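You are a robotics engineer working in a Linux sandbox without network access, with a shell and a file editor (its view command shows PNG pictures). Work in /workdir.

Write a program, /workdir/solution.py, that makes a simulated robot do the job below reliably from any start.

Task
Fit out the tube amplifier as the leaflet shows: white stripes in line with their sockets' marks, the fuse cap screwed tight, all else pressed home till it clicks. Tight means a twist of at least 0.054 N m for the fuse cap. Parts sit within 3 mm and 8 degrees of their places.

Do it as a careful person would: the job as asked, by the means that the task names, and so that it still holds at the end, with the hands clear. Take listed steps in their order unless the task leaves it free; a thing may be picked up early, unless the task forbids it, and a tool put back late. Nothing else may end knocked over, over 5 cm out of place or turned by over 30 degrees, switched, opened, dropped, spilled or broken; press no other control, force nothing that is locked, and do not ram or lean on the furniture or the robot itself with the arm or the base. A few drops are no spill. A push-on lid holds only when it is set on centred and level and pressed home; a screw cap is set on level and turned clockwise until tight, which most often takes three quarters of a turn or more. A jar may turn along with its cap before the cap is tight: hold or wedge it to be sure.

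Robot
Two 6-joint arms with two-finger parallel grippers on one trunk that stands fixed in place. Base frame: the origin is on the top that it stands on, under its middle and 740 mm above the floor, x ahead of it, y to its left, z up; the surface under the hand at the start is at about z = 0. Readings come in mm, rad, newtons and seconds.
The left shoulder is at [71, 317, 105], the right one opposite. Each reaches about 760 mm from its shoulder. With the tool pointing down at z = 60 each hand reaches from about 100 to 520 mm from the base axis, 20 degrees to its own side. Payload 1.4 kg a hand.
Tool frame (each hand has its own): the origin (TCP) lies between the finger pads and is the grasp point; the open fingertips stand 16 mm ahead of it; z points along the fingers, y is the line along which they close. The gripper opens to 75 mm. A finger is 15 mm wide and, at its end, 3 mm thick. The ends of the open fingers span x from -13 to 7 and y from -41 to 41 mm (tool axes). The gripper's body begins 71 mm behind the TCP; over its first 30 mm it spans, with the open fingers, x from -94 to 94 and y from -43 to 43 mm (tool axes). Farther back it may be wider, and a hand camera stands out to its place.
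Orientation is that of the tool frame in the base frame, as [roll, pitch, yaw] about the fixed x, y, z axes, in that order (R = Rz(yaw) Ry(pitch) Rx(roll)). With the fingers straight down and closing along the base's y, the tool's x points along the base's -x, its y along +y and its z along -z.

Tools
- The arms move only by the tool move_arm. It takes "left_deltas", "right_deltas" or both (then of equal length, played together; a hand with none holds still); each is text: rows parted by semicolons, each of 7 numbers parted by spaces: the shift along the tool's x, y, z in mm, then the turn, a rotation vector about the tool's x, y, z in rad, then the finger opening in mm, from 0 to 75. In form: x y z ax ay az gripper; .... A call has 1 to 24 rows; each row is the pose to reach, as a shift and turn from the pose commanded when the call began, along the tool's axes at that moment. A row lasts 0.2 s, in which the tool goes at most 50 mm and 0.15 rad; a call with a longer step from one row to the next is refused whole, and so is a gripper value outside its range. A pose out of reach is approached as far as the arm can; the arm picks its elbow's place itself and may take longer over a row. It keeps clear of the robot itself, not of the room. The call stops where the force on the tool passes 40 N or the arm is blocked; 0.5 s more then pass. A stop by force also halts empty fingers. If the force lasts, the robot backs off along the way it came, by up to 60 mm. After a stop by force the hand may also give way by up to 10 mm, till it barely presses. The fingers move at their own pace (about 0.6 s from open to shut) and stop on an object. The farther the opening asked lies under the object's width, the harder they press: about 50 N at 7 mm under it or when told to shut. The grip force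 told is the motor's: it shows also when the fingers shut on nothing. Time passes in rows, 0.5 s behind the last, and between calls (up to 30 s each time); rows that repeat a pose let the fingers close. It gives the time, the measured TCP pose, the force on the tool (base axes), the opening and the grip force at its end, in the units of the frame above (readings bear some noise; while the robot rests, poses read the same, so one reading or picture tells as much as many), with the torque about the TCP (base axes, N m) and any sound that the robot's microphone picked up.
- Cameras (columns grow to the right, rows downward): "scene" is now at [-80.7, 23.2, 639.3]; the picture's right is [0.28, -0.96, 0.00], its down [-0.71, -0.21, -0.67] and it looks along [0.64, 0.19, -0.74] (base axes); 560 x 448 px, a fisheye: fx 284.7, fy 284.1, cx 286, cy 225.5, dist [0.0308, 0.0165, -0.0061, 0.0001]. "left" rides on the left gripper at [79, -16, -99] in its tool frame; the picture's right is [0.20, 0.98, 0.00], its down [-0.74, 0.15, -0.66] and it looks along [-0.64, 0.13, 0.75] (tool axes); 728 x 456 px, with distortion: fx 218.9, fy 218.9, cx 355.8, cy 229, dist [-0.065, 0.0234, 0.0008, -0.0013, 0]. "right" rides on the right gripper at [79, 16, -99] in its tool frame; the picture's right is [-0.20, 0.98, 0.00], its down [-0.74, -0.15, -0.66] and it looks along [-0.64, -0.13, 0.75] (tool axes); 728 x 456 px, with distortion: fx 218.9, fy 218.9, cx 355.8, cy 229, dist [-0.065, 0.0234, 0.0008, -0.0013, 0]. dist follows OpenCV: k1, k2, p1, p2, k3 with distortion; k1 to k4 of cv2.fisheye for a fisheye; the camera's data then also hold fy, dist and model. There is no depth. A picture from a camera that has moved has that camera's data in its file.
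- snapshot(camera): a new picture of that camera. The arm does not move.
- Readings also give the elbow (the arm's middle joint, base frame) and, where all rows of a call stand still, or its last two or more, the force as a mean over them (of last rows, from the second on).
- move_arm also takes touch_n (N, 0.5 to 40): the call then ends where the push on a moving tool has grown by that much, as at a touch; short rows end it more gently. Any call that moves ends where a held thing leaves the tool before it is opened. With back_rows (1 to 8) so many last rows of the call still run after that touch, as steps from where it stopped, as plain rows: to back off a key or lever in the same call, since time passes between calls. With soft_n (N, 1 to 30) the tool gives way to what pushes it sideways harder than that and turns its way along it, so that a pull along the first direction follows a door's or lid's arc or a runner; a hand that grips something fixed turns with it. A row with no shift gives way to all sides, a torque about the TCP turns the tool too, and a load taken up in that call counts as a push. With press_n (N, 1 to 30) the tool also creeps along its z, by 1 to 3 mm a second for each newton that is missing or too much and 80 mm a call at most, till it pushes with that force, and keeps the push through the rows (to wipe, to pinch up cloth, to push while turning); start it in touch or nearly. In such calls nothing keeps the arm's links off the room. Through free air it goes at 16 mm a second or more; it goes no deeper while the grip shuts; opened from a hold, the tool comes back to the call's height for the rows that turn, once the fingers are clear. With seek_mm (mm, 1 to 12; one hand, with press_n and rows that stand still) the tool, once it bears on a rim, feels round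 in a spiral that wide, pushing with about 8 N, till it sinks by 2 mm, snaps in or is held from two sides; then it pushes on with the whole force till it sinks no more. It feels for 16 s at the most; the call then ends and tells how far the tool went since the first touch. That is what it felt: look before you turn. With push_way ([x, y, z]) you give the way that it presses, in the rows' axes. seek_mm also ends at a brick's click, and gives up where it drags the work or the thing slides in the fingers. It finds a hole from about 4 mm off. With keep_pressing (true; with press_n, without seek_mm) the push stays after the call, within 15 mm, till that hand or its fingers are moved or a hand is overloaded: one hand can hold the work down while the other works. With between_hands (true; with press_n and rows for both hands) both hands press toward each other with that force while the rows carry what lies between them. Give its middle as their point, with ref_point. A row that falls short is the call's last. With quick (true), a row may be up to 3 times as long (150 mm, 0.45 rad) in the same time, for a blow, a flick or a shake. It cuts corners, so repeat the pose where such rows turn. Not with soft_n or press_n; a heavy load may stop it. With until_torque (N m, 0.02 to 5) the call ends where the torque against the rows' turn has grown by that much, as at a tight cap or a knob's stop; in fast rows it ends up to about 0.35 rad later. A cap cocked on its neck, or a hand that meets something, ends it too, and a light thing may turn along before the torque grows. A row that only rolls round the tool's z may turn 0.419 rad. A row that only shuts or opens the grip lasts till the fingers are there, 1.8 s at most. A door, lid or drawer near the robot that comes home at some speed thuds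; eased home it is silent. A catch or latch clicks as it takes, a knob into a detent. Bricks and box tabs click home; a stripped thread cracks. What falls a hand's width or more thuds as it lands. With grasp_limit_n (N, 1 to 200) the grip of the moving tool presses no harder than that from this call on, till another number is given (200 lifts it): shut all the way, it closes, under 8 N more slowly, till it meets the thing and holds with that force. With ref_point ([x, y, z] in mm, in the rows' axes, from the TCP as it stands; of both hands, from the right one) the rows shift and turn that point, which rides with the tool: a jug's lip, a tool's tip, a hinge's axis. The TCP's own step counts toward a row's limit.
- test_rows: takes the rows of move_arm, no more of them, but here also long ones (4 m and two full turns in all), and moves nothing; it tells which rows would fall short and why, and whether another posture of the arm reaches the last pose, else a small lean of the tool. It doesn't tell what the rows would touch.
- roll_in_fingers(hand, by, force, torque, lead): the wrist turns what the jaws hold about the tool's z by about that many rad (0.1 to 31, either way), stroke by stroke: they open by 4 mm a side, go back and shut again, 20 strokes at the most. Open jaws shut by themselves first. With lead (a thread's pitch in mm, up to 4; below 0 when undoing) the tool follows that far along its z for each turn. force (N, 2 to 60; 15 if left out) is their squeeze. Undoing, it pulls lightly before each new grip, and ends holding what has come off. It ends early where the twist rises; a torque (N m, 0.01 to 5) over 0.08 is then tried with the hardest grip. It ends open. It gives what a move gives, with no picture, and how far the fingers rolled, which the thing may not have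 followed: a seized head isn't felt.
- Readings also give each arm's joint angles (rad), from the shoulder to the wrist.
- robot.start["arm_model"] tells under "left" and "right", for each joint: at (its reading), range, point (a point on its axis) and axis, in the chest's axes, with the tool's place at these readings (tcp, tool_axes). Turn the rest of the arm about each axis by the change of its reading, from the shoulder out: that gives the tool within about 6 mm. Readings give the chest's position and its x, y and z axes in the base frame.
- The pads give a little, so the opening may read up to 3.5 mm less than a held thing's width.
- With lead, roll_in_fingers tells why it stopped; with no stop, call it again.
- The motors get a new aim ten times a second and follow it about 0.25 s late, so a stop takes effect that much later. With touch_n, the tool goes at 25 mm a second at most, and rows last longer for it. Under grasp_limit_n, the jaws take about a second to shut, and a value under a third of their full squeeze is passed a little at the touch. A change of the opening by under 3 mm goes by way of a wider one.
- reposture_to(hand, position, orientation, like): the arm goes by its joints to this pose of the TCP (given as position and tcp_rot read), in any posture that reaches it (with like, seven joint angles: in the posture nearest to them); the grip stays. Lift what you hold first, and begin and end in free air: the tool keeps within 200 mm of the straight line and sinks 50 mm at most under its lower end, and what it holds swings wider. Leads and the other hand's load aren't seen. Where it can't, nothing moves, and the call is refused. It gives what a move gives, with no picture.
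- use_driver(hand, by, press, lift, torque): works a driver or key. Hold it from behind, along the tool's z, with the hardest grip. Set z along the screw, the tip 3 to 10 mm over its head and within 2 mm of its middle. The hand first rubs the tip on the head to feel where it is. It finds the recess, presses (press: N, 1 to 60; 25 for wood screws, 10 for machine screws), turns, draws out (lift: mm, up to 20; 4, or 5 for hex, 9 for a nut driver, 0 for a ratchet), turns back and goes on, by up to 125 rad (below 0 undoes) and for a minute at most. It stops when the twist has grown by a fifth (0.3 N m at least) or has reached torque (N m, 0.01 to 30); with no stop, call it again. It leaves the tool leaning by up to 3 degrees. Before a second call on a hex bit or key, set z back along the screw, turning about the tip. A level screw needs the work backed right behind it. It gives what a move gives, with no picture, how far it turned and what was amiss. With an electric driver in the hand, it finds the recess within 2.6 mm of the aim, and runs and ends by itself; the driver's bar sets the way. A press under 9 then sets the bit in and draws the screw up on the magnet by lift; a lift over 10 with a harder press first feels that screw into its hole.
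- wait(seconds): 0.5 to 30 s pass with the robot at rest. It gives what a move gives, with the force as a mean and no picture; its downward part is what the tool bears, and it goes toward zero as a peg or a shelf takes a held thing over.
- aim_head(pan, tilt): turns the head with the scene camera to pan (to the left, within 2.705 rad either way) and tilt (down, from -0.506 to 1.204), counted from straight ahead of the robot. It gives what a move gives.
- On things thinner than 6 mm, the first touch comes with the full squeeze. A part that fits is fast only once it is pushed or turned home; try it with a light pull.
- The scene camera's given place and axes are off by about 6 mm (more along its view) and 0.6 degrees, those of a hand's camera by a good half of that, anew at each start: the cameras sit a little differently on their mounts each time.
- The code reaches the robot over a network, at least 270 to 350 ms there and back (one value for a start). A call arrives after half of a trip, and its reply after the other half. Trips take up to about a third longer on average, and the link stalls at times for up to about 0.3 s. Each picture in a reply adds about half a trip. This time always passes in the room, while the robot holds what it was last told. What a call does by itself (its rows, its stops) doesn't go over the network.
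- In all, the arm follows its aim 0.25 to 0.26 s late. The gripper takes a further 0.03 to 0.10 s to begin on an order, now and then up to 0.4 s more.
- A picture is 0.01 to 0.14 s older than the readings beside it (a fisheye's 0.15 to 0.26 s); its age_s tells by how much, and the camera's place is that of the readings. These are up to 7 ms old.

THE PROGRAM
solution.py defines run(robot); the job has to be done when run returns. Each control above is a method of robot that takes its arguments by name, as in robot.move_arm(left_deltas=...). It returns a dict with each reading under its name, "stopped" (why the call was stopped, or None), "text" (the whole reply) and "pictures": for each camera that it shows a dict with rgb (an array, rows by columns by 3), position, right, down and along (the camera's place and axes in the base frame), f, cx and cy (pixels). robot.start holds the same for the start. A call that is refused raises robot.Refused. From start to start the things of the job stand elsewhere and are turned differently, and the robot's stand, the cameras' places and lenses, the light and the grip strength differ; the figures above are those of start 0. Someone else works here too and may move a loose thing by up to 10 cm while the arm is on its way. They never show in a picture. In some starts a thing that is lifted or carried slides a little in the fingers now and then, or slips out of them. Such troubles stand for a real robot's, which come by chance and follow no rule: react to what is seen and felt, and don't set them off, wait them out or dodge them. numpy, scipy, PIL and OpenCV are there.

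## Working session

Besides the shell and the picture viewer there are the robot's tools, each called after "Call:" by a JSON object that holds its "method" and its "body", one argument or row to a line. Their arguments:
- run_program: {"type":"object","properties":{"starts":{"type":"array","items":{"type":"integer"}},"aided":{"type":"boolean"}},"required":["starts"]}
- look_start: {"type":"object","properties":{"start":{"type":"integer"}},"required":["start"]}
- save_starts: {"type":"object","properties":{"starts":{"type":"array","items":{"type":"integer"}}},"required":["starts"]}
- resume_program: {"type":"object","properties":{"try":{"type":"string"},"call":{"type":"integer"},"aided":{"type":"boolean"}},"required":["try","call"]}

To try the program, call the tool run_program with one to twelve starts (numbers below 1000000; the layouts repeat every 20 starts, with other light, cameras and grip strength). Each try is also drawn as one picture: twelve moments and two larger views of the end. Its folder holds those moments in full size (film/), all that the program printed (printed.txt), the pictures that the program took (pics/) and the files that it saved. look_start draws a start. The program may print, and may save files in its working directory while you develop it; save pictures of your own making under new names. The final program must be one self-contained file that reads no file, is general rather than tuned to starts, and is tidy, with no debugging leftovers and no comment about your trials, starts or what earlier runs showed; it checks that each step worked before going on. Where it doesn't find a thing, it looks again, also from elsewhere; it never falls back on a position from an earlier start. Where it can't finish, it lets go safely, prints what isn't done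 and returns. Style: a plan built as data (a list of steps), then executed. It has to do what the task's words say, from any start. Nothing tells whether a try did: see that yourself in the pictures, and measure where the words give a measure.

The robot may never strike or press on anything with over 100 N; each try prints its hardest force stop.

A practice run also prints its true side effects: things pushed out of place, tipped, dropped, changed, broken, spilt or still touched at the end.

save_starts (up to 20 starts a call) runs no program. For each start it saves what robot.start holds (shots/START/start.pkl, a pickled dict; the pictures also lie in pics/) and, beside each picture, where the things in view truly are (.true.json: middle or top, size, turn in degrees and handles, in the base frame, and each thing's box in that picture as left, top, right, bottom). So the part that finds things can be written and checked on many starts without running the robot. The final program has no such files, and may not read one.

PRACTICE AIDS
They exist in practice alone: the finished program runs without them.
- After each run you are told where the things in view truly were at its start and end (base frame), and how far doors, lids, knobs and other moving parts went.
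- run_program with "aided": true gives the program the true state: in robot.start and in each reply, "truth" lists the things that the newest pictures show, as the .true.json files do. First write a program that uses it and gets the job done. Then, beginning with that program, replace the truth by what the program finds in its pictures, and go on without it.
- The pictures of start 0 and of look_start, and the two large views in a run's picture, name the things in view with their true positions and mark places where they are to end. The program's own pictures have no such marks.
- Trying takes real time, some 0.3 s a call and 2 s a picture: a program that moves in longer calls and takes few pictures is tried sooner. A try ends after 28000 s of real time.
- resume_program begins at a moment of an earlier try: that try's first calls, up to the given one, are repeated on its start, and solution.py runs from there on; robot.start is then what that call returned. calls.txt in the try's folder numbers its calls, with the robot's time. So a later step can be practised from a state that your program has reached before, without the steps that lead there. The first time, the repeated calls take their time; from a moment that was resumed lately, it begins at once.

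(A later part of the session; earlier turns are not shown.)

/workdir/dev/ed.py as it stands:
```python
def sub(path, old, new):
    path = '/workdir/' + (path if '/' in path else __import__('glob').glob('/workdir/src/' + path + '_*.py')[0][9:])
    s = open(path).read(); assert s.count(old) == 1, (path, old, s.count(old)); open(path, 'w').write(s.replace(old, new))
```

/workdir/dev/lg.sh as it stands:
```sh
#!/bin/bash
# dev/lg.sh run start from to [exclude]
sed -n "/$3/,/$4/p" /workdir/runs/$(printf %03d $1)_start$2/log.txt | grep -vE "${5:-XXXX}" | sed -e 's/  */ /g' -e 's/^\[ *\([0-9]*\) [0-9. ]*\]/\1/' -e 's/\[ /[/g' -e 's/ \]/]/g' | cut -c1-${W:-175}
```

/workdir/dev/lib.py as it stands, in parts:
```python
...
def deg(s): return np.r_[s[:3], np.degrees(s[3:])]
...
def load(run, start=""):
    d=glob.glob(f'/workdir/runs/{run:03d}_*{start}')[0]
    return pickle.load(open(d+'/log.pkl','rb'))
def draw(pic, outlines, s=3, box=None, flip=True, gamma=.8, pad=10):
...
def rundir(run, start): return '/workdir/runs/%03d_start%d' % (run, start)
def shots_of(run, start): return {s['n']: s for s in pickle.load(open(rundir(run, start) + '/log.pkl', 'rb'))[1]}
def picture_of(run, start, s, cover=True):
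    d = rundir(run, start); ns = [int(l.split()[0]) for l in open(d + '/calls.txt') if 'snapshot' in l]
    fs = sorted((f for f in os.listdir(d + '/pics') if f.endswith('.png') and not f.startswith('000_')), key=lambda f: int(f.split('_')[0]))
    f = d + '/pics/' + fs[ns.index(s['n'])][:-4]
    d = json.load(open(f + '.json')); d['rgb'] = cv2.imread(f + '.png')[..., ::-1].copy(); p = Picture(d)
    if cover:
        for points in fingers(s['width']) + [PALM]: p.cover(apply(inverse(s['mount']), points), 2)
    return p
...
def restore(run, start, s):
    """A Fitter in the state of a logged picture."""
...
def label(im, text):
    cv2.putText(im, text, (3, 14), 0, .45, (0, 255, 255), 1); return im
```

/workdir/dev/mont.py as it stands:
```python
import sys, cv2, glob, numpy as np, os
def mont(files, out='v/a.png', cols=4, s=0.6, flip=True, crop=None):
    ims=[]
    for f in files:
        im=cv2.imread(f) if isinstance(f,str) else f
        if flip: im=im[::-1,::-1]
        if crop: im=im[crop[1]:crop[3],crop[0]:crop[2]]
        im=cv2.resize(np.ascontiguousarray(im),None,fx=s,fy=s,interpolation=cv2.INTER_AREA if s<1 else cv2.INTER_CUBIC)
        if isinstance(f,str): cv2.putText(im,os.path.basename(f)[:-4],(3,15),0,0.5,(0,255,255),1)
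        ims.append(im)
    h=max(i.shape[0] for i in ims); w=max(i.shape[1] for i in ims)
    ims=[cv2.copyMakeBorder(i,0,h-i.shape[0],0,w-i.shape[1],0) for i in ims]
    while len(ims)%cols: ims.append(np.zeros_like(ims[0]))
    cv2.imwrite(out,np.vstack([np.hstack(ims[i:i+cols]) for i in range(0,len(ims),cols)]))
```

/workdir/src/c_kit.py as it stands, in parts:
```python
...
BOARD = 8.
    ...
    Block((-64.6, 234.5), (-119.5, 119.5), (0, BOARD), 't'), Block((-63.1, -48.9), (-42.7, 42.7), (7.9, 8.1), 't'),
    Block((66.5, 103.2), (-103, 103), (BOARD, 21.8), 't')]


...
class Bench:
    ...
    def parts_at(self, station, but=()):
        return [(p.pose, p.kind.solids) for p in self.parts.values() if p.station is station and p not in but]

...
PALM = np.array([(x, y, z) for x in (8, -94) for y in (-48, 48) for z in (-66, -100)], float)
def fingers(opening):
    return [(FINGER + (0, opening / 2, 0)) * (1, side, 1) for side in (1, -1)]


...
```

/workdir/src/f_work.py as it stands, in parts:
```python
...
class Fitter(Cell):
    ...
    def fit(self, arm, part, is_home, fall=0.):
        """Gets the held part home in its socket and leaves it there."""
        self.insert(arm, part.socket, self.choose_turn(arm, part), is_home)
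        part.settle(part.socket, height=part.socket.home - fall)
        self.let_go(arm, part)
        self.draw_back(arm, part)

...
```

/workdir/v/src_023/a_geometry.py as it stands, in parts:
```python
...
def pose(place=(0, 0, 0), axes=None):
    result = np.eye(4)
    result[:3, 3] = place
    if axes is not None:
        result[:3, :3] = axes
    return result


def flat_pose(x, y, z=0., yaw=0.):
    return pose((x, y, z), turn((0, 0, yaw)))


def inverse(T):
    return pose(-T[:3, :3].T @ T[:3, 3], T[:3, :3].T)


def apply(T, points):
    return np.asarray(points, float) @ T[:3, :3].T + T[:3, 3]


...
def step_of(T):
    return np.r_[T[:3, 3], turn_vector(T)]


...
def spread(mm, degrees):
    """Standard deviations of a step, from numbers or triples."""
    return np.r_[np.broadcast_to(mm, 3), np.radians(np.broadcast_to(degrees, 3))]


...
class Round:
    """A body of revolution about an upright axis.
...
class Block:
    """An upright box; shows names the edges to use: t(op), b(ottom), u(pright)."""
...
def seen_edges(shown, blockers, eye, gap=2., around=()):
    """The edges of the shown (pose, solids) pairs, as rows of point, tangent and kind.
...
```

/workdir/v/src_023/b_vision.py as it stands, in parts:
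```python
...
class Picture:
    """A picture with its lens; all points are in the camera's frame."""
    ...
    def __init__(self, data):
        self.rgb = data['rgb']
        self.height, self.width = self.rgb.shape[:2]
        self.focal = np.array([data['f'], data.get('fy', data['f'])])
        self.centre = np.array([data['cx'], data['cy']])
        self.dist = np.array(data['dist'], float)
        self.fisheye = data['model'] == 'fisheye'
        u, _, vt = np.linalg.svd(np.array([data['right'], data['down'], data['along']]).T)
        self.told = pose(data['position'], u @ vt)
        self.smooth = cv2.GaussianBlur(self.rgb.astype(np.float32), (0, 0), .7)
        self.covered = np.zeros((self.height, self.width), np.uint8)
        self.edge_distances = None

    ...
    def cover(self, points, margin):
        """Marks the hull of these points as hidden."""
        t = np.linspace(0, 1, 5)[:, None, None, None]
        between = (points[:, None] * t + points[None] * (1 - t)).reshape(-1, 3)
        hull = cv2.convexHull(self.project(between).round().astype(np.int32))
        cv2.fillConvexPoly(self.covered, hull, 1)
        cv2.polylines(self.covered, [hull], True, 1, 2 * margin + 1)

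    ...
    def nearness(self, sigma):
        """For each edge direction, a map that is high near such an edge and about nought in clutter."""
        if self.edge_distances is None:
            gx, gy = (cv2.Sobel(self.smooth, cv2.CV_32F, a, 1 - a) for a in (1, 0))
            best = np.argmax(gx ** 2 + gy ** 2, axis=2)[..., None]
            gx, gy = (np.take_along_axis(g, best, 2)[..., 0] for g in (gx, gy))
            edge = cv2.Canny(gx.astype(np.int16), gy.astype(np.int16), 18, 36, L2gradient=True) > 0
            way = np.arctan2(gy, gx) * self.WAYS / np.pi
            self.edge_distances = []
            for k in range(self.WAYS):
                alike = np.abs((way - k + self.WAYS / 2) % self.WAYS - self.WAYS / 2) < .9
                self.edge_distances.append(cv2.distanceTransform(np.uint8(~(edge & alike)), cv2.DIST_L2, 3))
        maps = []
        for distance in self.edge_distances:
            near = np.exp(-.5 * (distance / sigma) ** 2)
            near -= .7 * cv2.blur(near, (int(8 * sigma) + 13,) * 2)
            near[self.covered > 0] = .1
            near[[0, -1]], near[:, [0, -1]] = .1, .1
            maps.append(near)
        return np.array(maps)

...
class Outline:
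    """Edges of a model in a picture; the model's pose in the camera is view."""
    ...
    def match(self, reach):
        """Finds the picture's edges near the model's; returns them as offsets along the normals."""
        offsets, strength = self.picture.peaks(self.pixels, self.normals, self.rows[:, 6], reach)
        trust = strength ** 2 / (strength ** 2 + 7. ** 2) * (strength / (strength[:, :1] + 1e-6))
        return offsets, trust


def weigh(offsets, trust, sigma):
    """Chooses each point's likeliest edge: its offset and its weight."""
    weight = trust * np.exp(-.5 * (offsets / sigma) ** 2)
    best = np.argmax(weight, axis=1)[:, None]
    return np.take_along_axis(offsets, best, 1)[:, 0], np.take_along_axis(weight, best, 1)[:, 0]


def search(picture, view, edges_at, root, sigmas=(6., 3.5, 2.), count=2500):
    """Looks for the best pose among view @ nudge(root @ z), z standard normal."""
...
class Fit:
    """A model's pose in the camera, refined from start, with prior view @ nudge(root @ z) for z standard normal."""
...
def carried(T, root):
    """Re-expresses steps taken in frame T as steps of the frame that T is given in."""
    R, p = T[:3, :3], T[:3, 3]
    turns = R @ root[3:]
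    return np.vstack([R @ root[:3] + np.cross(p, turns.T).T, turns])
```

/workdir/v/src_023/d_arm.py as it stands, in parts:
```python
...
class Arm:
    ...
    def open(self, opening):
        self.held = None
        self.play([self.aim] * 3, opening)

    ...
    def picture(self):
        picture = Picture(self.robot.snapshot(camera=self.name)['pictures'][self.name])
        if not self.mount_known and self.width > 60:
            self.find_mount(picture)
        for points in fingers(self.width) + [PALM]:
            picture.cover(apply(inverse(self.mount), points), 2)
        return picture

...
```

```bash
cd /workdir; grep -c SLID runs/025_start10{14,23}/log.txt; grep -B1 -A1 SLID runs/025_start1014/log.txt | grep -E "hold step" | sed 's/  */ /g' | cut -c1-200; echo; W=190 dev/lg.sh 25 1014 "TAKE output tube 2" END | head -40; echo; grep -l SLID runs/0{19,20,25}_*/log.txt
```

```text
runs/025_start1014/log.txt:1
runs/025_start1023/log.txt:0
[ 377 763.5] hold step [-0.23 -0.45 0.39 -0.05 -0.14 0. ] foot [-0.85 1.49 18.21] | truth tube shield minus mine [ 0.34 0.17 -1.31] tilt 0/0.1 yaw -33/-40

479 TAKE output tube 2
479 travel right [213. -458. 190.] heading -46 lean 10
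481 travel left [312. -234. 113.] heading -63 lean 55
484 sight left right tray fresh support 0.73 n 299 [3.23 1.16 1.94 -0.3 0.58 0.47]
484 fit_part output tube 2 support 0.74 n 482 [0.85 0.59 -0.28 0.19 0.6 -0.]
485 approach miss [-0.31 -0.18 0.85] sag [-1.04 -1.96 1.11 -4.22 1.87 0.61]
486 sight left right tray support 0.69 n 236 [0.34 -1.06 -1.25 0.11 0.11 -0.01]
486 fit_part output tube 2 support 0.62 n 477 [-0.37 2.14 0.15 0. 0.51 0.]
487 approach miss [0.23 -0.38 0.53] sag [-1.71 -1.37 -0.25 -1.14 -0.53 1.7]
488 shut: width 37.7 force 26.0
489 sight left right tray support 0.68 n 234 [0.33 0.62 -0.28 0.13 0.02 -0.02]
490 INSERT output tube 2 
490 travel left [330. 122. 144.] heading -45 lean 55
493 sight left chassis fresh support 0.65 n 1316 [2.78 -0.28 0.88 -0.14 0.1 0.4]
493 stripe -0.4 seen from -23
493 slides 0.59/429 0.59/429 0.31/438 0.31/438 0.32/441 0.31/441 0.59/431 
493 hold step [-2.43 2.09 0.92 1.25 0.93 -0.36] foot [-5.63 1.32 21.18] | truth output tube minus mine [-0.74 0.46 -0.13] tilt 1/2.4 yaw 0/-1
496 approach miss [-0.11 0.12 -0.81] sag [-5.28 -3.87 -8.65 1.66 -7.37 -2.86]
497 sight left chassis support 0.63 n 1273 [-0.17 0.62 -0.54 -0.04 -0.13 -0.07]
497 stripe 0.3 seen from -23
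497 slides 0.60/428 0.60/429 0.28/436 0.31/434 0.30/443 0.26/442 0.60/428 
497 hold step [0.03 0.09 -0.05 -0.01 -0.15 0.28] foot [0.14 0.98 13.69] | truth output tube minus mine [-0.89 0.24 0.31] tilt 1/0.4 yaw 1/0
500 approach miss [-0.17 -0.23 0.4] sag [-5.09 -1.87 -5.27 -6.91 -5.98 -3.36]
501 sight left chassis support 0.62 n 1261 [0.06 -0.83 0.18 0.13 0.15 0.09]
501 stripe -0.9 seen from -23
501 slides 0.59/428 0.59/429 0.27/441 0.29/437 0.28/442 0.26/442 0.59/428 
501 hold step [0.19 -0.54 0.02 -0.27 0.05 -0.91] foot [-0.64 -1.44 14.35] | truth output tube minus mine [-0.25 0.57 0.65] tilt 1/0.4 yaw 0/-1
503 approach miss [0.07 -0.53 -0.6] sag [-1.59 -5.09 -4.2 -6.48 -0.58 -2.83]
504 sight left chassis support 0.64 n 1265 [0.04 0.07 0.17 -0.06 -0.16 -0.03]
504 stripe 0.8 seen from -22
504 slides 0.60/429 0.60/429 0.30/440 0.32/436 0.31/441 0.26/444 0.60/429 
504 hold step [-0.4 0.58 0.03 0.34 0.2 0.82] foot [-0.05 -0.14 13.42] | truth output tube minus mine [-0.67 -0.46 0.58] tilt 1/0.3 yaw 1/1
505 rows 5 foot [0.55 -0.13 10.04 0.29 -0.03 -0.06] F [-1.3, 0.5, 2.3] Tz 0.03 w 37.6
506 rows 5 foot [0.55 -0.14 9.85 0.21 -0.05 -0.1] F [-1.0, 0.4, 1.1] Tz 0.03 w 37.6
507 rows 14 foot [-2.92 0.35 0.59 0.12 0.94 -0.58] F [0.9, 0.5, 1.1] Tz -0.06 w 37.6
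508 <move_arm> None | heard: snap
508 rows 14 foot [-0.78 -0.86 -1.29 0.22 0.02 -1.77] F [2.0, 2.0, 3.2] Tz -0.57 w 37.6
508 SINK output tube 2 True
511 LEAVE output tube 2
512 sight left chassis support 0.67 n 1443 [0.03 -0.23 0.58 -0.02 0.17 0.02]

runs/020_start100/log.txt
runs/020_start106/log.txt
runs/020_start107/log.txt
runs/025_start1014/log.txt
```

```bash
cd /workdir; diff <(cut -d' ' -f1-4 runs/024_start1014/calls.txt) <(cut -d' ' -f1-4 runs/025_start1014/calls.txt) | head -8; W=190 dev/lg.sh 25 1023 "TAKE capacitor" "INSERT" | head -20; grep -n "aim_head" runs/024_start1023/calls.txt; head -3 runs/024_start1023/calls.txt
```

```text
1,535c1,514
< 1 4.5 s move_arm
< 2 6.6 s move_arm
< 3 9.2 s move_arm
< 4 9.5 s snapshot
< 5 13.3 s move_arm
< 6 13.7 s snapshot
< 7 16.4 s move_arm
430 TAKE capacitor
430 travel left [324. -169. 117.] heading -49 lean 45
433 sight left right tray fresh support 0.55 n 610 [1.25 1.44 1.46 -0.52 0.5 0.47]
433 fit_part capacitor support 0.61 n 356 [0.16 -0.14 0.95 0.17 0.07 -0.]
434 approach miss [-0.01 0.4 1.19] sag [-1.2 -3.74 5.26 -8.37 0.49 -1.98]
435 sight left right tray support 0.54 n 516 [-0.08 -2.54 -0.67 0.09 0.07 0.14]
435 fit_part capacitor support 0.60 n 358 [-0.47 -0.39 1.46 -0.12 -0.36 0.]
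438 approach miss [0.94 1.18 -0.16] sag [-0.2 -2.34 4.45 -0.88 2.88 0.49]
439 shut: width 34.3 force 26.7
440 sight left right tray support 0.52 n 542 [0.15 0.9 0.45 0.01 -0.06 -0.07]
441 INSERT capacitor 
463:463 1014.7 s aim_head
1 4.7 s move_arm
2 6.9 s move_arm
3 9.6 s move_arm
```

```bash
cd /workdir; sed -n 448,475p runs/024_start1023/calls.txt | tr '\n' ';'; echo; python3 - <<'EOF'
import os, glob, re, numpy as np
exec(open('dev/mont.py').read())
d='runs/024_start1023'
ns=[int(l.split()[0]) for l in open(d+'/calls.txt') if 'snapshot' in l]
fs=sorted((f for f in os.listdir(d+'/pics') if f.endswith('.png') and not f.startswith('000_')), key=lambda f:int(f.split('_')[0]))
sel=[(n,f) for n,f in zip(ns,fs) if 448<=n<=478]; print(sel)
mont([d+'/pics/'+f for n,f in sel if 'scene' not in f][:6], 'v/a.png', cols=2, s=1.0)
rows=[]
for f in glob.glob('runs/020_*/log.txt')+glob.glob('runs/025_*/log.txt')+glob.glob('runs/019_*/log.txt'):
    for l in open(f):
        m=re.search(r'sight (\w+) (.*?) (fresh)? ?support ([\d.]+) n (\d+)', l)
        if m: rows.append((m[2].strip(), float(m[4]), int(m[5]), f))
        elif 'FAILED' in l: print(f, l[:80].strip())
for st in sorted({r[0] for r in rows}):
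    v=np.array([r[1] for r in rows if r[0]==st]); n=np.array([r[2] for r in rows if r[0]==st])
    print(st, len(v), np.percentile(v,[0,1,5,50,95]).round(2), np.percentile(n,[0,1,5,50]))
print(sorted([(r[1],r[0],r[2],r[3][5:-8]) for r in rows])[:25])
EOF
```

```text
448 976.5 s snapshot;449 981.3 s move_arm;450 981.8 s snapshot;451 985.8 s move_arm;452 988.5 s move_arm;453 991.2 s move_arm;454 993.3 s move_arm;455 993.8 s snapshot;456 995.4 s snapshot;457 998.3 s move_arm;458 1000.0 s move_arm;459 1003.0 s move_arm;460 1008.7 s move_arm;461 1011.4 s move_arm;462 1013.2 s move_arm;463 1014.7 s aim_head;464 1015.0 s snapshot;465 1022.5 s move_arm;466 1025.0 s move_arm;467 1025.5 s snapshot;468 1030.7 s move_arm;469 1031.1 s snapshot;470 1035.1 s move_arm;471 1037.8 s move_arm;472 1039.9 s move_arm;473 1040.3 s snapshot;474 1044.1 s move_arm;475 1049.6 s move_arm;
[(448, '504_left.png'), (450, '506_left.png'), (455, '511_left.png'), (456, '512_left.png'), (464, '520_scene.png'), (467, '523_left.png'), (469, '525_left.png'), (473, '529_left.png'), (476, '532_left.png')]
chassis 1862 [0.51 0.56 0.61 0.69 0.75] [ 392.    425.    539.05 1021.  ]
left tray 810 [0.57 0.59 0.63 0.74 0.83] [168.   177.27 201.9  680.  ]
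right tray 497 [0.48 0.5  0.53 0.64 0.75] [219. 227. 248. 675.]
[(0.48, 'right tray', 719, '019_start28'), (0.48, 'right tray', 805, '019_start37'), (0.49, 'right tray', 690, '025_start1023'), (0.49, 'right tray', 744, '019_start28'), (0.5, 'right tray', 574, '019_start28'), (0.5, 'right tray', 725, '025_start1023'), (0.5, 'right tray', 736, '020_start110'), (0.5, 'right tray', 871, '020_start110'), (0.51, 'chassis', 1205, '025_start1023'), (0.51, 'chassis', 1216, '025_start1023'), (0.51, 'right tray', 817, '019_start34'), (0.51, 'right tray', 823, '020_start105'), (0.51, 'right tray', 823, '020_start107'), (0.51, 'right tray', 836, '025_start1023'), (0.51, 'right tray', 959, '020_start110'), (0.52, 'right tray', 542, '025_start1023'), (0.52, 'right tray', 594, '019_start28'), (0.52, 'right tray', 716, '020_start105'), (0.52, 'right tray', 756, '020_start106'), (0.52, 'right tray', 765, '020_start105'), (0.52, 'right tray', 770, '019_start28'), (0.52, 'right tray', 789, '025_start1023'), (0.52, 'right tray', 800, '025_start1023'), (0.52, 'right tray', 807, '019_start28'), (0.52, 'right tray', 824, '019_start34')]
```

View /workdir/v/a.png

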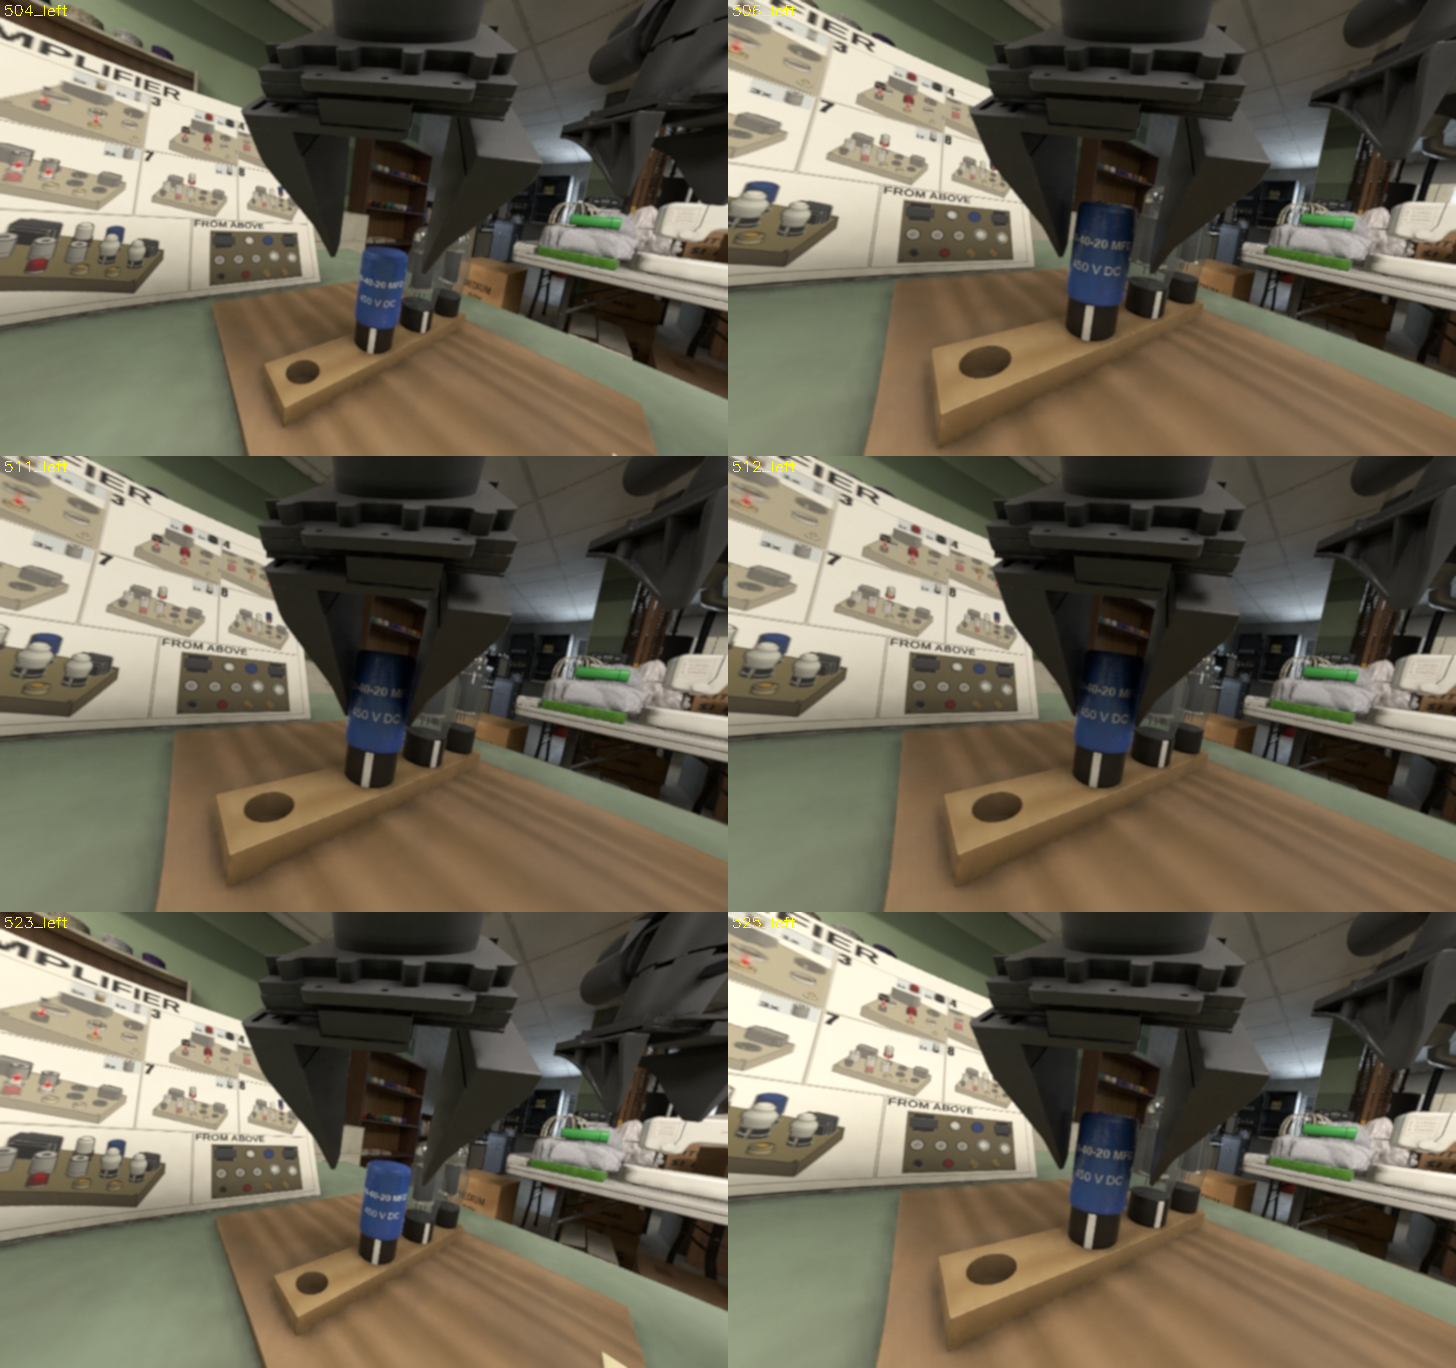

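```bash
cd /workdir; export OMP_NUM_THREADS=1; cat > dev/t_sharp.py <<'EOF'
exec(open('dev/lib.py').read())
import re
def grad(im): return np.hypot(*[np.linalg.norm(cv2.Sobel(im, cv2.CV_32F, a, 1 - a), axis=2) / 8 for a in (0, 1)])
for run, start in eval(sys.argv[1]):
    S = shots_of(run, start); sup = {}
    for l in open(rundir(run, start) + '/log.txt'):
        m = re.search(r'\[ *(\d+).*sight (\w+) (.*?) (fresh)? ?support ([\d.]+)', l)
        if m: sup[int(m[1])] = (m[2], m[3].strip(), float(m[5]))
    for hand in ('left', 'right'):
        ns = [n for n in sup if sup[n][0] == hand]; rows = []
        for n in ns[::max(1, len(ns) // 10)]:
            p = picture_of(run, start, S[n]); g1, g2 = grad(p.smooth), grad(cv2.GaussianBlur(p.smooth, (0, 0), 2))
            a, b = np.percentile(g1, 98), np.percentile(g2, 98); rows.append((a, b, a / b, np.median(g1), p.rgb.mean()))
        rows = np.array(rows)
        med = lambda st: np.median([sup[n][2] for n in ns if sup[n][1] == st] or [0])
        print(start, hand[0], 'g1 %.0f g2 %.0f ratio %.2f+-%.2f noise %.1f mean %.0f | chassis %.2f ltray %.2f rtray %.2f' % (*rows.mean(0)[:3], rows[:, 2].std(), *rows.mean(0)[3:], med('chassis'), med('left tray'), med('right tray')), flush=True)
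EOF
python3 dev/t_sharp.py "[(20,s) for s in range(100,112)]" > v/p0.txt 2>&1 & python3 dev/t_sharp.py "[(19,s) for s in range(28,40)]+[(25,1014),(25,1023)]" > v/p1.txt 2>&1; wait; cat v/p0.txt v/p1.txt | grep " l " | sort -k8 | head -30;  cat v/p0.txt v/p1.txt | grep " r " | sort -k8 | head -8
```

```text
1023 l g1 40 g2 25 ratio 1.56+-0.06 noise 2.0 mean 100 | chassis 0.62 ltray 0.66 rtray 0.53
34 l g1 44 g2 28 ratio 1.59+-0.04 noise 2.0 mean 102 | chassis 0.64 ltray 0.71 rtray 0.54
105 l g1 49 g2 31 ratio 1.59+-0.06 noise 2.6 mean 130 | chassis 0.64 ltray 0.69 rtray 0.56
28 l g1 39 g2 24 ratio 1.61+-0.06 noise 1.8 mean 93 | chassis 0.63 ltray 0.69 rtray 0.52
38 l g1 44 g2 27 ratio 1.65+-0.04 noise 2.0 mean 100 | chassis 0.66 ltray 0.72 rtray 0.57
100 l g1 52 g2 31 ratio 1.68+-0.06 noise 2.6 mean 125 | chassis 0.67 ltray 0.73 rtray 0.61
110 l g1 46 g2 27 ratio 1.69+-0.08 noise 2.1 mean 101 | chassis 0.65 ltray 0.70 rtray 0.57
37 l g1 50 g2 29 ratio 1.70+-0.04 noise 2.2 mean 107 | chassis 0.67 ltray 0.74 rtray 0.59
39 l g1 45 g2 26 ratio 1.72+-0.09 noise 1.8 mean 97 | chassis 0.67 ltray 0.72 rtray 0.61
107 l g1 50 g2 28 ratio 1.76+-0.09 noise 2.2 mean 103 | chassis 0.69 ltray 0.74 rtray 0.59
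30 l g1 51 g2 29 ratio 1.77+-0.07 noise 2.1 mean 108 | chassis 0.69 ltray 0.76 rtray 0.63
29 l g1 47 g2 26 ratio 1.78+-0.10 noise 2.0 mean 105 | chassis 0.69 ltray 0.73 rtray 0.61
106 l g1 53 g2 29 ratio 1.80+-0.09 noise 2.2 mean 107 | chassis 0.71 ltray 0.74 rtray 0.60
108 l g1 46 g2 26 ratio 1.80+-0.10 noise 1.9 mean 96 | chassis 0.69 ltray 0.74 rtray 0.62
36 l g1 57 g2 31 ratio 1.82+-0.07 noise 2.5 mean 124 | chassis 0.71 ltray 0.79 rtray 0.66
109 l g1 51 g2 28 ratio 1.83+-0.08 noise 1.9 mean 95 | chassis 0.70 ltray 0.75 rtray 0.62
35 l g1 57 g2 31 ratio 1.83+-0.12 noise 2.4 mean 121 | chassis 0.71 ltray 0.76 rtray 0.66
102 l g1 51 g2 28 ratio 1.84+-0.08 noise 1.9 mean 99 | chassis 0.70 ltray 0.76 rtray 0.65
101 l g1 57 g2 30 ratio 1.85+-0.10 noise 2.4 mean 110 | chassis 0.72 ltray 0.77 rtray 0.65
32 l g1 53 g2 29 ratio 1.85+-0.12 noise 2.2 mean 104 | chassis 0.70 ltray 0.76 rtray 0.64
33 l g1 53 g2 28 ratio 1.86+-0.08 noise 2.2 mean 103 | chassis 0.71 ltray 0.76 rtray 0.61
111 l g1 60 g2 32 ratio 1.87+-0.10 noise 2.4 mean 122 | chassis 0.72 ltray 0.79 rtray 0.68
104 l g1 56 g2 30 ratio 1.88+-0.08 noise 2.2 mean 108 | chassis 0.71 ltray 0.77 rtray 0.67
31 l g1 61 g2 32 ratio 1.90+-0.10 noise 2.4 mean 117 | chassis 0.72 ltray 0.80 rtray 0.67
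103 l g1 64 g2 33 ratio 1.91+-0.06 noise 2.4 mean 124 | chassis 0.73 ltray 0.81 rtray 0.69
1014 l g1 51 g2 27 ratio 1.92+-0.09 noise 1.9 mean 95 | chassis 0.71 ltray 0.76 rtray 0.67
108 r g1 48 g2 30 ratio 1.63+-0.04 noise 2.3 mean 113 | chassis 0.62 ltray 0.00 rtray 0.67
105 r g1 47 g2 29 ratio 1.64+-0.05 noise 2.2 mean 106 | chassis 0.65 ltray 0.00 rtray 0.66
101 r g1 47 g2 28 ratio 1.66+-0.04 noise 2.2 mean 105 | chassis 0.66 ltray 0.00 rtray 0.65
30 r g1 52 g2 31 ratio 1.68+-0.07 noise 2.5 mean 113 | chassis 0.69 ltray 0.00 rtray 0.68
1023 r g1 49 g2 29 ratio 1.70+-0.04 noise 2.1 mean 103 | chassis 0.71 ltray 0.00 rtray 0.65
32 r g1 45 g2 26 ratio 1.72+-0.08 noise 1.9 mean 100 | chassis 0.68 ltray 0.00 rtray 0.62
100 r g1 48 g2 28 ratio 1.73+-0.06 noise 2.1 mean 112 | chassis 0.66 ltray 0.00 rtray 0.68
34 r g1 44 g2 26 ratio 1.73+-0.06 noise 2.1 mean 89 | chassis 0.66 ltray 0.00 rtray 0.65
```

```bash
cd /workdir; export OMP_NUM_THREADS=1; cat > dev/t_hole.py <<'EOF'
exec(open('dev/lib.py').read())
HOLES = {'right tray': [(85, 85, 21.8), (85, 25, 21.8), (85, -30, 21.8), (85, -85, 21.8)], 'left tray': [(70, -70, 16), (70, 0, 16), (70, 70, 16), (0, -30, 15.8), (0, 90, 19.8)]}
res = {}; ims = []
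for run, start in [(20, 103), (20, 111), (20, 104), (25, 1014), (20, 101), (20, 109)]:
    for n, s in shots_of(run, start).items():
        if s.get('station') not in HOLES: continue
        F, arm, p = restore(run, start, s); st = [x for x in F.bench.stations if x.name == s['station']][0]
        view = inverse(arm.tool @ arm.mount) @ st.pose; eye = inverse(view)[:3, 3]
        for h in HOLES[st.name]:
            if any(np.hypot(*(q.pose[:2, 3] - h[:2])) < 5 for q in F.bench.parts.values() if q.station is st): continue
            if np.linalg.norm(eye - h) > 170: continue
            best = []
            for r in np.arange(2.5, 15, .25):
                rows = seen_edges([(np.eye(4), [Round([(r, h[2] - 1), (r, h[2])], [(r, h[2])], at=h[:2], sides=False, clear=True)])], F.bench.parts_at(st), eye, 1.)
                o = Outline(p, view, rows)
                if len(o.rows) < .9 * max(10, 6.3 * round(r)): continue
                off, tr = o.match(3); best.append((weigh(off, tr, .7)[1].mean(), r))
            if best and max(best)[0] > .55: res.setdefault(h, []).append(max(best))
for h, v in res.items(): v = np.array(v); print(h, len(v), 'support', v[:, 0].mean().round(2), 'r', np.percentile(v[:, 1], [10, 50, 90]), v[:, 1].mean().round(2))
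EOF
python3 dev/t_hole.py 2>&1 | head -20
```

```text
(0, -30, 15.8) 49 support 0.98 r [5.25 5.25 5.25] 5.25
(70, -70, 16) 27 support 0.95 r [7.25 7.25 7.25] 7.25
(70, 0, 16) 34 support 0.96 r [7.   7.25 7.25] 7.21
(0, 90, 19.8) 20 support 0.94 r [3.5  3.75 3.75] 3.71
(70, 70, 16) 13 support 0.95 r [7.   7.25 7.25] 7.19
(85, 85, 21.8) 14 support 0.88 r [10.25 10.38 10.5 ] 10.38
(85, 25, 21.8) 2 support 0.68 r [10.05 10.25 10.45] 10.25
(85, -85, 21.8) 2 support 0.95 r [10.5 10.5 10.5] 10.5
```

```bash
cd /workdir; export OMP_NUM_THREADS=1; cat > dev/e1.py <<'EOF'
exec(open('/workdir/dev/ed.py').read())
sub('b', '''        self.covered = np.zeros((self.height, self.width), np.uint8)
''', '''        self.slopes = [cv2.Sobel(self.smooth, cv2.CV_32F, a, 1 - a) for a in (1, 0)]
        strong = np.percentile(np.linalg.norm(np.dstack(self.slopes), axis=2), 98) / 8
        self.faint = np.clip(strong / 8, 4, 7)      # the strength of an edge that is half trusted; less if blurred
        self.covered = np.zeros((self.height, self.width), np.uint8)
''')
sub('b', '''            gx, gy = (cv2.Sobel(self.smooth, cv2.CV_32F, a, 1 - a) for a in (1, 0))
''', '''            gx, gy = self.slopes
''')
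sub('b', "(strength ** 2 + 7. ** 2)", "(strength ** 2 + self.picture.faint ** 2)")
sub('c', '''    Block((66.5, 103.2), (-103, 103), (BOARD, 21.8), 't')]
''', '''    Block((66.5, 103.2), (-103, 103), (BOARD, 21.8), 't'),
    *[Round([(10.4, 21), (10.4, 21.8)], [(10.4, 21.8)], at=(85, y), sides=False) for y in (85, 25, -30, -85)]]
''')
EOF
python3 dev/e1.py; cat > dev/t_sup.py <<'EOF'
exec(open('dev/lib.py').read())
rng = np.random.default_rng(0)
for run, start in eval(sys.argv[1]):
    out = {}
    for n, s in list(shots_of(run, start).items()):
        if s.get('station') is None or s['hand'] != 'left' or (s['station'] != 'right tray' and n % 5): continue
        F, arm, p = restore(run, start, s); st = [x for x in F.bench.stations if x.name == s['station']][0]
        but = [F.bench.parts[k] for k in s['but']]; tool = inverse(st.pose) @ arm.tool
        shown = [(np.eye(4), st.solids)] + F.bench.parts_at(st, but); blockers = [(q.pose, q.kind.solids) for q in but if q.station is st]
        if arm.held: blockers.append((tool @ arm.hold, arm.held.kind.solids))
        root, view = carried(tool, np.diag(spread(2., .8))), inverse(tool @ arm.mount)
        ed = lambda v: seen_edges(shown, blockers, inverse(v)[:3, 3]); row = []
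        a = rng.uniform(0, 6.3); wrong = view @ flat_pose(45 * np.cos(a), 45 * np.sin(a), 0, .3)
        for faint in (7, p.faint):
            p.faint = faint
            f = Fit(p, view, ed, root); row += [f.support, Fit(p, wrong, ed, 3 * root, search(p, wrong, ed, 3 * root)).support]
        out.setdefault(st.name, []).append(row + [p.faint])
    for k, v in out.items():
        v = np.array(v); print(start, k, len(v), 'old: true min %.2f med %.2f false max %.2f | new: true min %.2f med %.2f false max %.2f | faint %.1f..%.1f' % (v[:, 0].min(), np.median(v[:, 0]), v[:, 1].max(), v[:, 2].min(), np.median(v[:, 2]), v[:, 3].max(), v[:, 4].min(), v[:, 4].max()), flush=True)
EOF
python3 dev/t_sup.py "[(25,1023),(20,105),(20,103)]" > v/p0.txt 2>&1 & python3 dev/t_sup.py "[(20,110),(20,107),(25,1014)]" > v/p1.txt 2>&1; wait; cat v/p0.txt v/p1.txt | head -30
```

```text
1023 left tray 8 old: true min 0.57 med 0.66 false max 0.76 | new: true min 0.65 med 0.73 false max 0.82 | faint 4.0..5.1
1023 chassis 10 old: true min 0.55 med 0.63 false max 0.26 | new: true min 0.58 med 0.65 false max 0.27 | faint 5.1..6.2
1023 right tray 12 old: true min 0.48 med 0.54 false max 0.35 | new: true min 0.53 med 0.59 false max 0.42 | faint 4.8..5.7
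105 left tray 6 old: true min 0.61 med 0.75 false max 0.61 | new: true min 0.66 med 0.81 false max 0.65 | faint 4.6..5.7
105 chassis 10 old: true min 0.54 med 0.66 false max 0.26 | new: true min 0.54 med 0.66 false max 0.27 | faint 5.6..6.9
105 right tray 12 old: true min 0.51 med 0.57 false max 0.37 | new: true min 0.54 med 0.60 false max 0.38 | faint 5.4..6.6
103 left tray 8 old: true min 0.73 med 0.80 false max 0.38 | new: true min 0.73 med 0.80 false max 0.38 | faint 6.6..7.0
103 chassis 12 old: true min 0.67 med 0.71 false max 0.29 | new: true min 0.67 med 0.71 false max 0.29 | faint 7.0..7.0
103 right tray 12 old: true min 0.65 med 0.70 false max 0.31 | new: true min 0.65 med 0.70 false max 0.31 | faint 6.9..7.0
110 left tray 5 old: true min 0.61 med 0.70 false max 0.23 | new: true min 0.67 med 0.75 false max 0.27 | faint 4.6..5.1
110 chassis 11 old: true min 0.55 med 0.65 false max 0.56 | new: true min 0.55 med 0.66 false max 0.54 | faint 5.0..7.0
110 right tray 12 old: true min 0.49 med 0.58 false max 0.39 | new: true min 0.52 med 0.61 false max 0.42 | faint 5.2..6.8
107 chassis 7 old: true min 0.66 med 0.68 false max 0.25 | new: true min 0.66 med 0.70 false max 0.25 | faint 5.5..7.0
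107 right tray 12 old: true min 0.51 med 0.61 false max 0.33 | new: true min 0.53 med 0.63 false max 0.34 | faint 5.7..7.0
107 left tray 1 old: true min 0.77 med 0.77 false max 0.16 | new: true min 0.80 med 0.80 false max 0.16 | faint 6.0..6.0
1014 left tray 8 old: true min 0.69 med 0.75 false max 0.33 | new: true min 0.73 med 0.79 false max 0.37 | faint 4.5..6.0
1014 chassis 14 old: true min 0.64 med 0.71 false max 0.26 | new: true min 0.64 med 0.71 false max 0.26 | faint 5.6..7.0
1014 right tray 12 old: true min 0.63 med 0.68 false max 0.35 | new: true min 0.64 med 0.68 false max 0.35 | faint 6.2..7.0
```

```bash
cd /workdir; python3 - <<'EOF' | head -50
import glob, re
for f in sorted(glob.glob('runs/0[12]*/log.txt')):
    cur=None; prev=0; out=[]
    for l in open(f):
        m=re.search(r'INSERT (.*)', l)
        if m: cur=m[1].strip(); tot=0; seen=False
        m=re.search(r'hold step \[(.*?)\].*minus mine \[(.*?)\] tilt (\S+)', l)
        if m and cur and not seen:
            a=[float(x) for x in m[1].split()]; b=[float(x) for x in m[2].split()]; tot+=a[2]
            if abs(tot+b[2])>2.3 and abs(b[0])<15 and abs(b[1])<15: out.append('%s %.1f tilt %s' % (cur, tot+b[2], m[3])); seen=True
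    if out: print(f[5:-8], out)
EOF
ls runs | sed 's/_.*//' | uniq -c | tr '\n' ' '
```

```text
018_start24 ['shield 3 2.6 tilt 0/0.5']
019_start28 ['small tube 3 -3.0 tilt 0/0.1', 'output tube 2 -9.0 tilt 1/0.9']
020_start106 ['small tube 2 -2.6 tilt 1/0.3']
020_start111 ['knob 1 2.3 tilt 1/0.3', 'rectifier 2.6 tilt 0/0.1']
023_start206 ['rectifier 2.7 tilt 1/1.3']
      1 002       1 003       1 004       1 005       1 006       1 007       2 008       2 009       4 010       2 011       6 012       1 013       4 014       4 015       4 016       4 017       8 018      12 019      12 020       1 021       1 022       2 023      12 024       2 025 
```

```bash
cd /workdir; export OMP_NUM_THREADS=1; cat > dev/t_sup2.py <<'EOF'
exec(open('dev/lib.py').read())
ims = []
for run, start in [(25, 1023), (20, 110)]:
    found = []
    for n, s in list(shots_of(run, start).items()):
        if s.get('station') != 'right tray': continue
        F, arm, p = restore(run, start, s); st = F.bench.stations[2]
        but = [F.bench.parts[k] for k in s['but']]; tool = inverse(st.pose) @ arm.tool
        shown = [(np.eye(4), st.solids)] + F.bench.parts_at(st, but); blockers = [(q.pose, q.kind.solids) for q in but if q.station is st]
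        f = Fit(p, inverse(tool @ arm.mount), lambda v: seen_edges(shown, blockers, inverse(v)[:3, 3]), carried(tool, np.diag(spread(2., .8))))
        found.append((f.support, n, f, p))
    for sup, n, f, p in sorted(found, key=lambda x: x[0])[:3:2]:
        im = draw(p, [(f.outline.pixels, f.weight)], s=3, box=(140, 60, 440, 240)); ims.append(label(im, '%d %d %.2f' % (start, n, sup)))
cv2.imwrite('v/a.png', np.vstack([np.hstack(ims[:2]), np.hstack(ims[2:])]))
EOF
python3 dev/t_sup2.py 2>&1 | head
```

```text
(no output)
```

View /workdir/v/a.png

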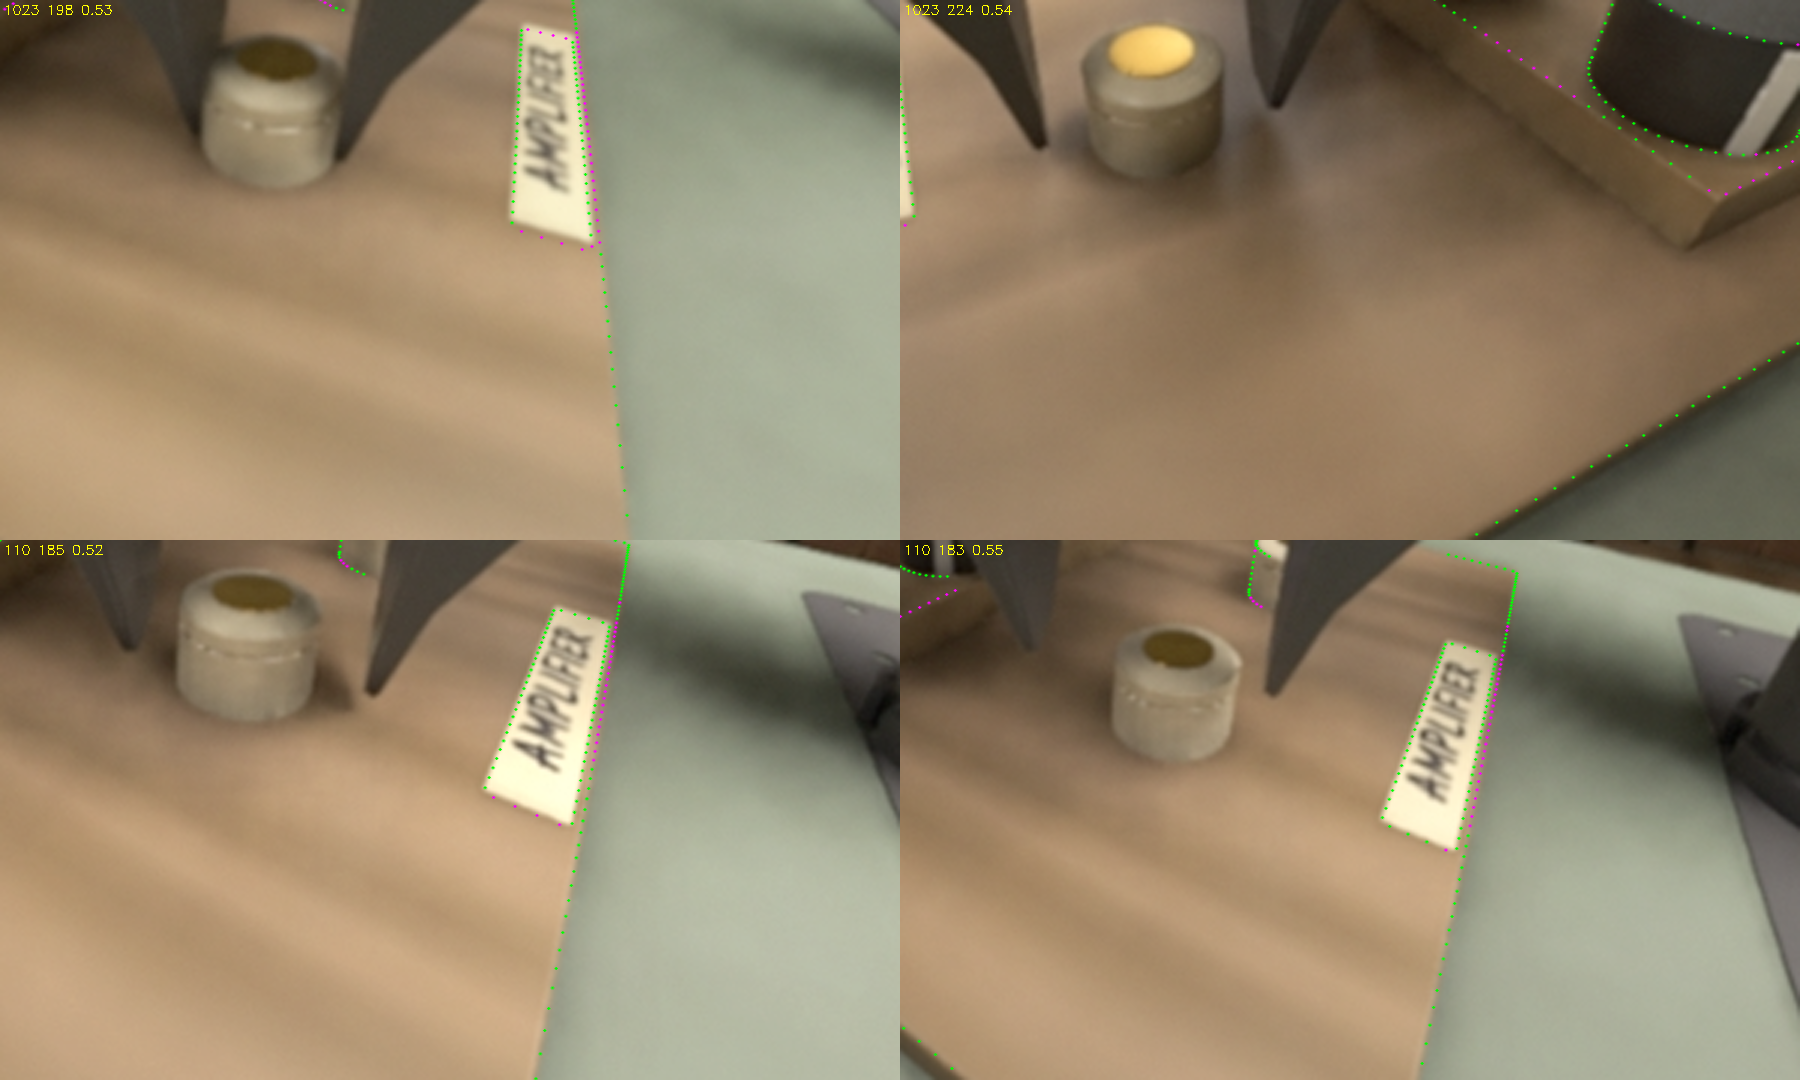

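```bash
cd /workdir; export OMP_NUM_THREADS=1; cat > dev/t_sup3.py <<'EOF'
exec(open('dev/lib.py').read())
s = shots_of(25, 1023)[440]; F, arm, p0 = restore(25, 1023, s); st = F.bench.stations[2]; ims = []
for name in ('506_left', '511_left'):
    f = 'runs/024_start1023/pics/' + name; d = json.load(open(f + '.json')); d['rgb'] = cv2.imread(f + '.png')[..., ::-1].copy(); p = Picture(d)
    for points in fingers(34.3 if '511' in name else 52) + [PALM]: p.cover(apply(inverse(s['mount']), points), 2)
    but = [F.bench.parts['capacitor']]; tool = inverse(st.pose) @ arm.tool
    shown = [(np.eye(4), st.solids)] + F.bench.parts_at(st, but); blockers = [(q.pose, q.kind.solids) for q in but]
    ed = lambda v: seen_edges(shown, blockers, inverse(v)[:3, 3]); root = carried(tool, np.diag(spread(6., 2.4))); view = inverse(tool @ arm.mount)
    for faint in (7, p.faint):
        p.faint = faint; fit = Fit(p, view, ed, root, search(p, view, ed, root, count=12000)); print(name, faint, round(fit.support, 2), fit.count, deg(step_of(inverse(tool) @ inverse(arm.mount @ fit.view))))
    ims.append(draw(p, [(fit.outline.pixels, fit.weight)], s=2.2 and 2, box=(60, 0, 600, 280)))
cv2.imwrite('v/a.png', np.vstack(ims))
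EOF
python3 dev/t_sup3.py 2>&1 | head
```

```text
506_left 7 0.54 545 [-0.84 -4.65  0.41  0.3  -0.59  0.59]
506_left 5.3244867 0.59 545 [-0.84 -4.64  0.43  0.29 -0.59  0.59]
511_left 7 0.44 554 [ 3.19 -0.12  2.8   1.15  1.28 -0.55]
511_left 5.0290728 0.46 554 [ 3.06 -0.35  2.83  0.98  1.36 -0.37]
```

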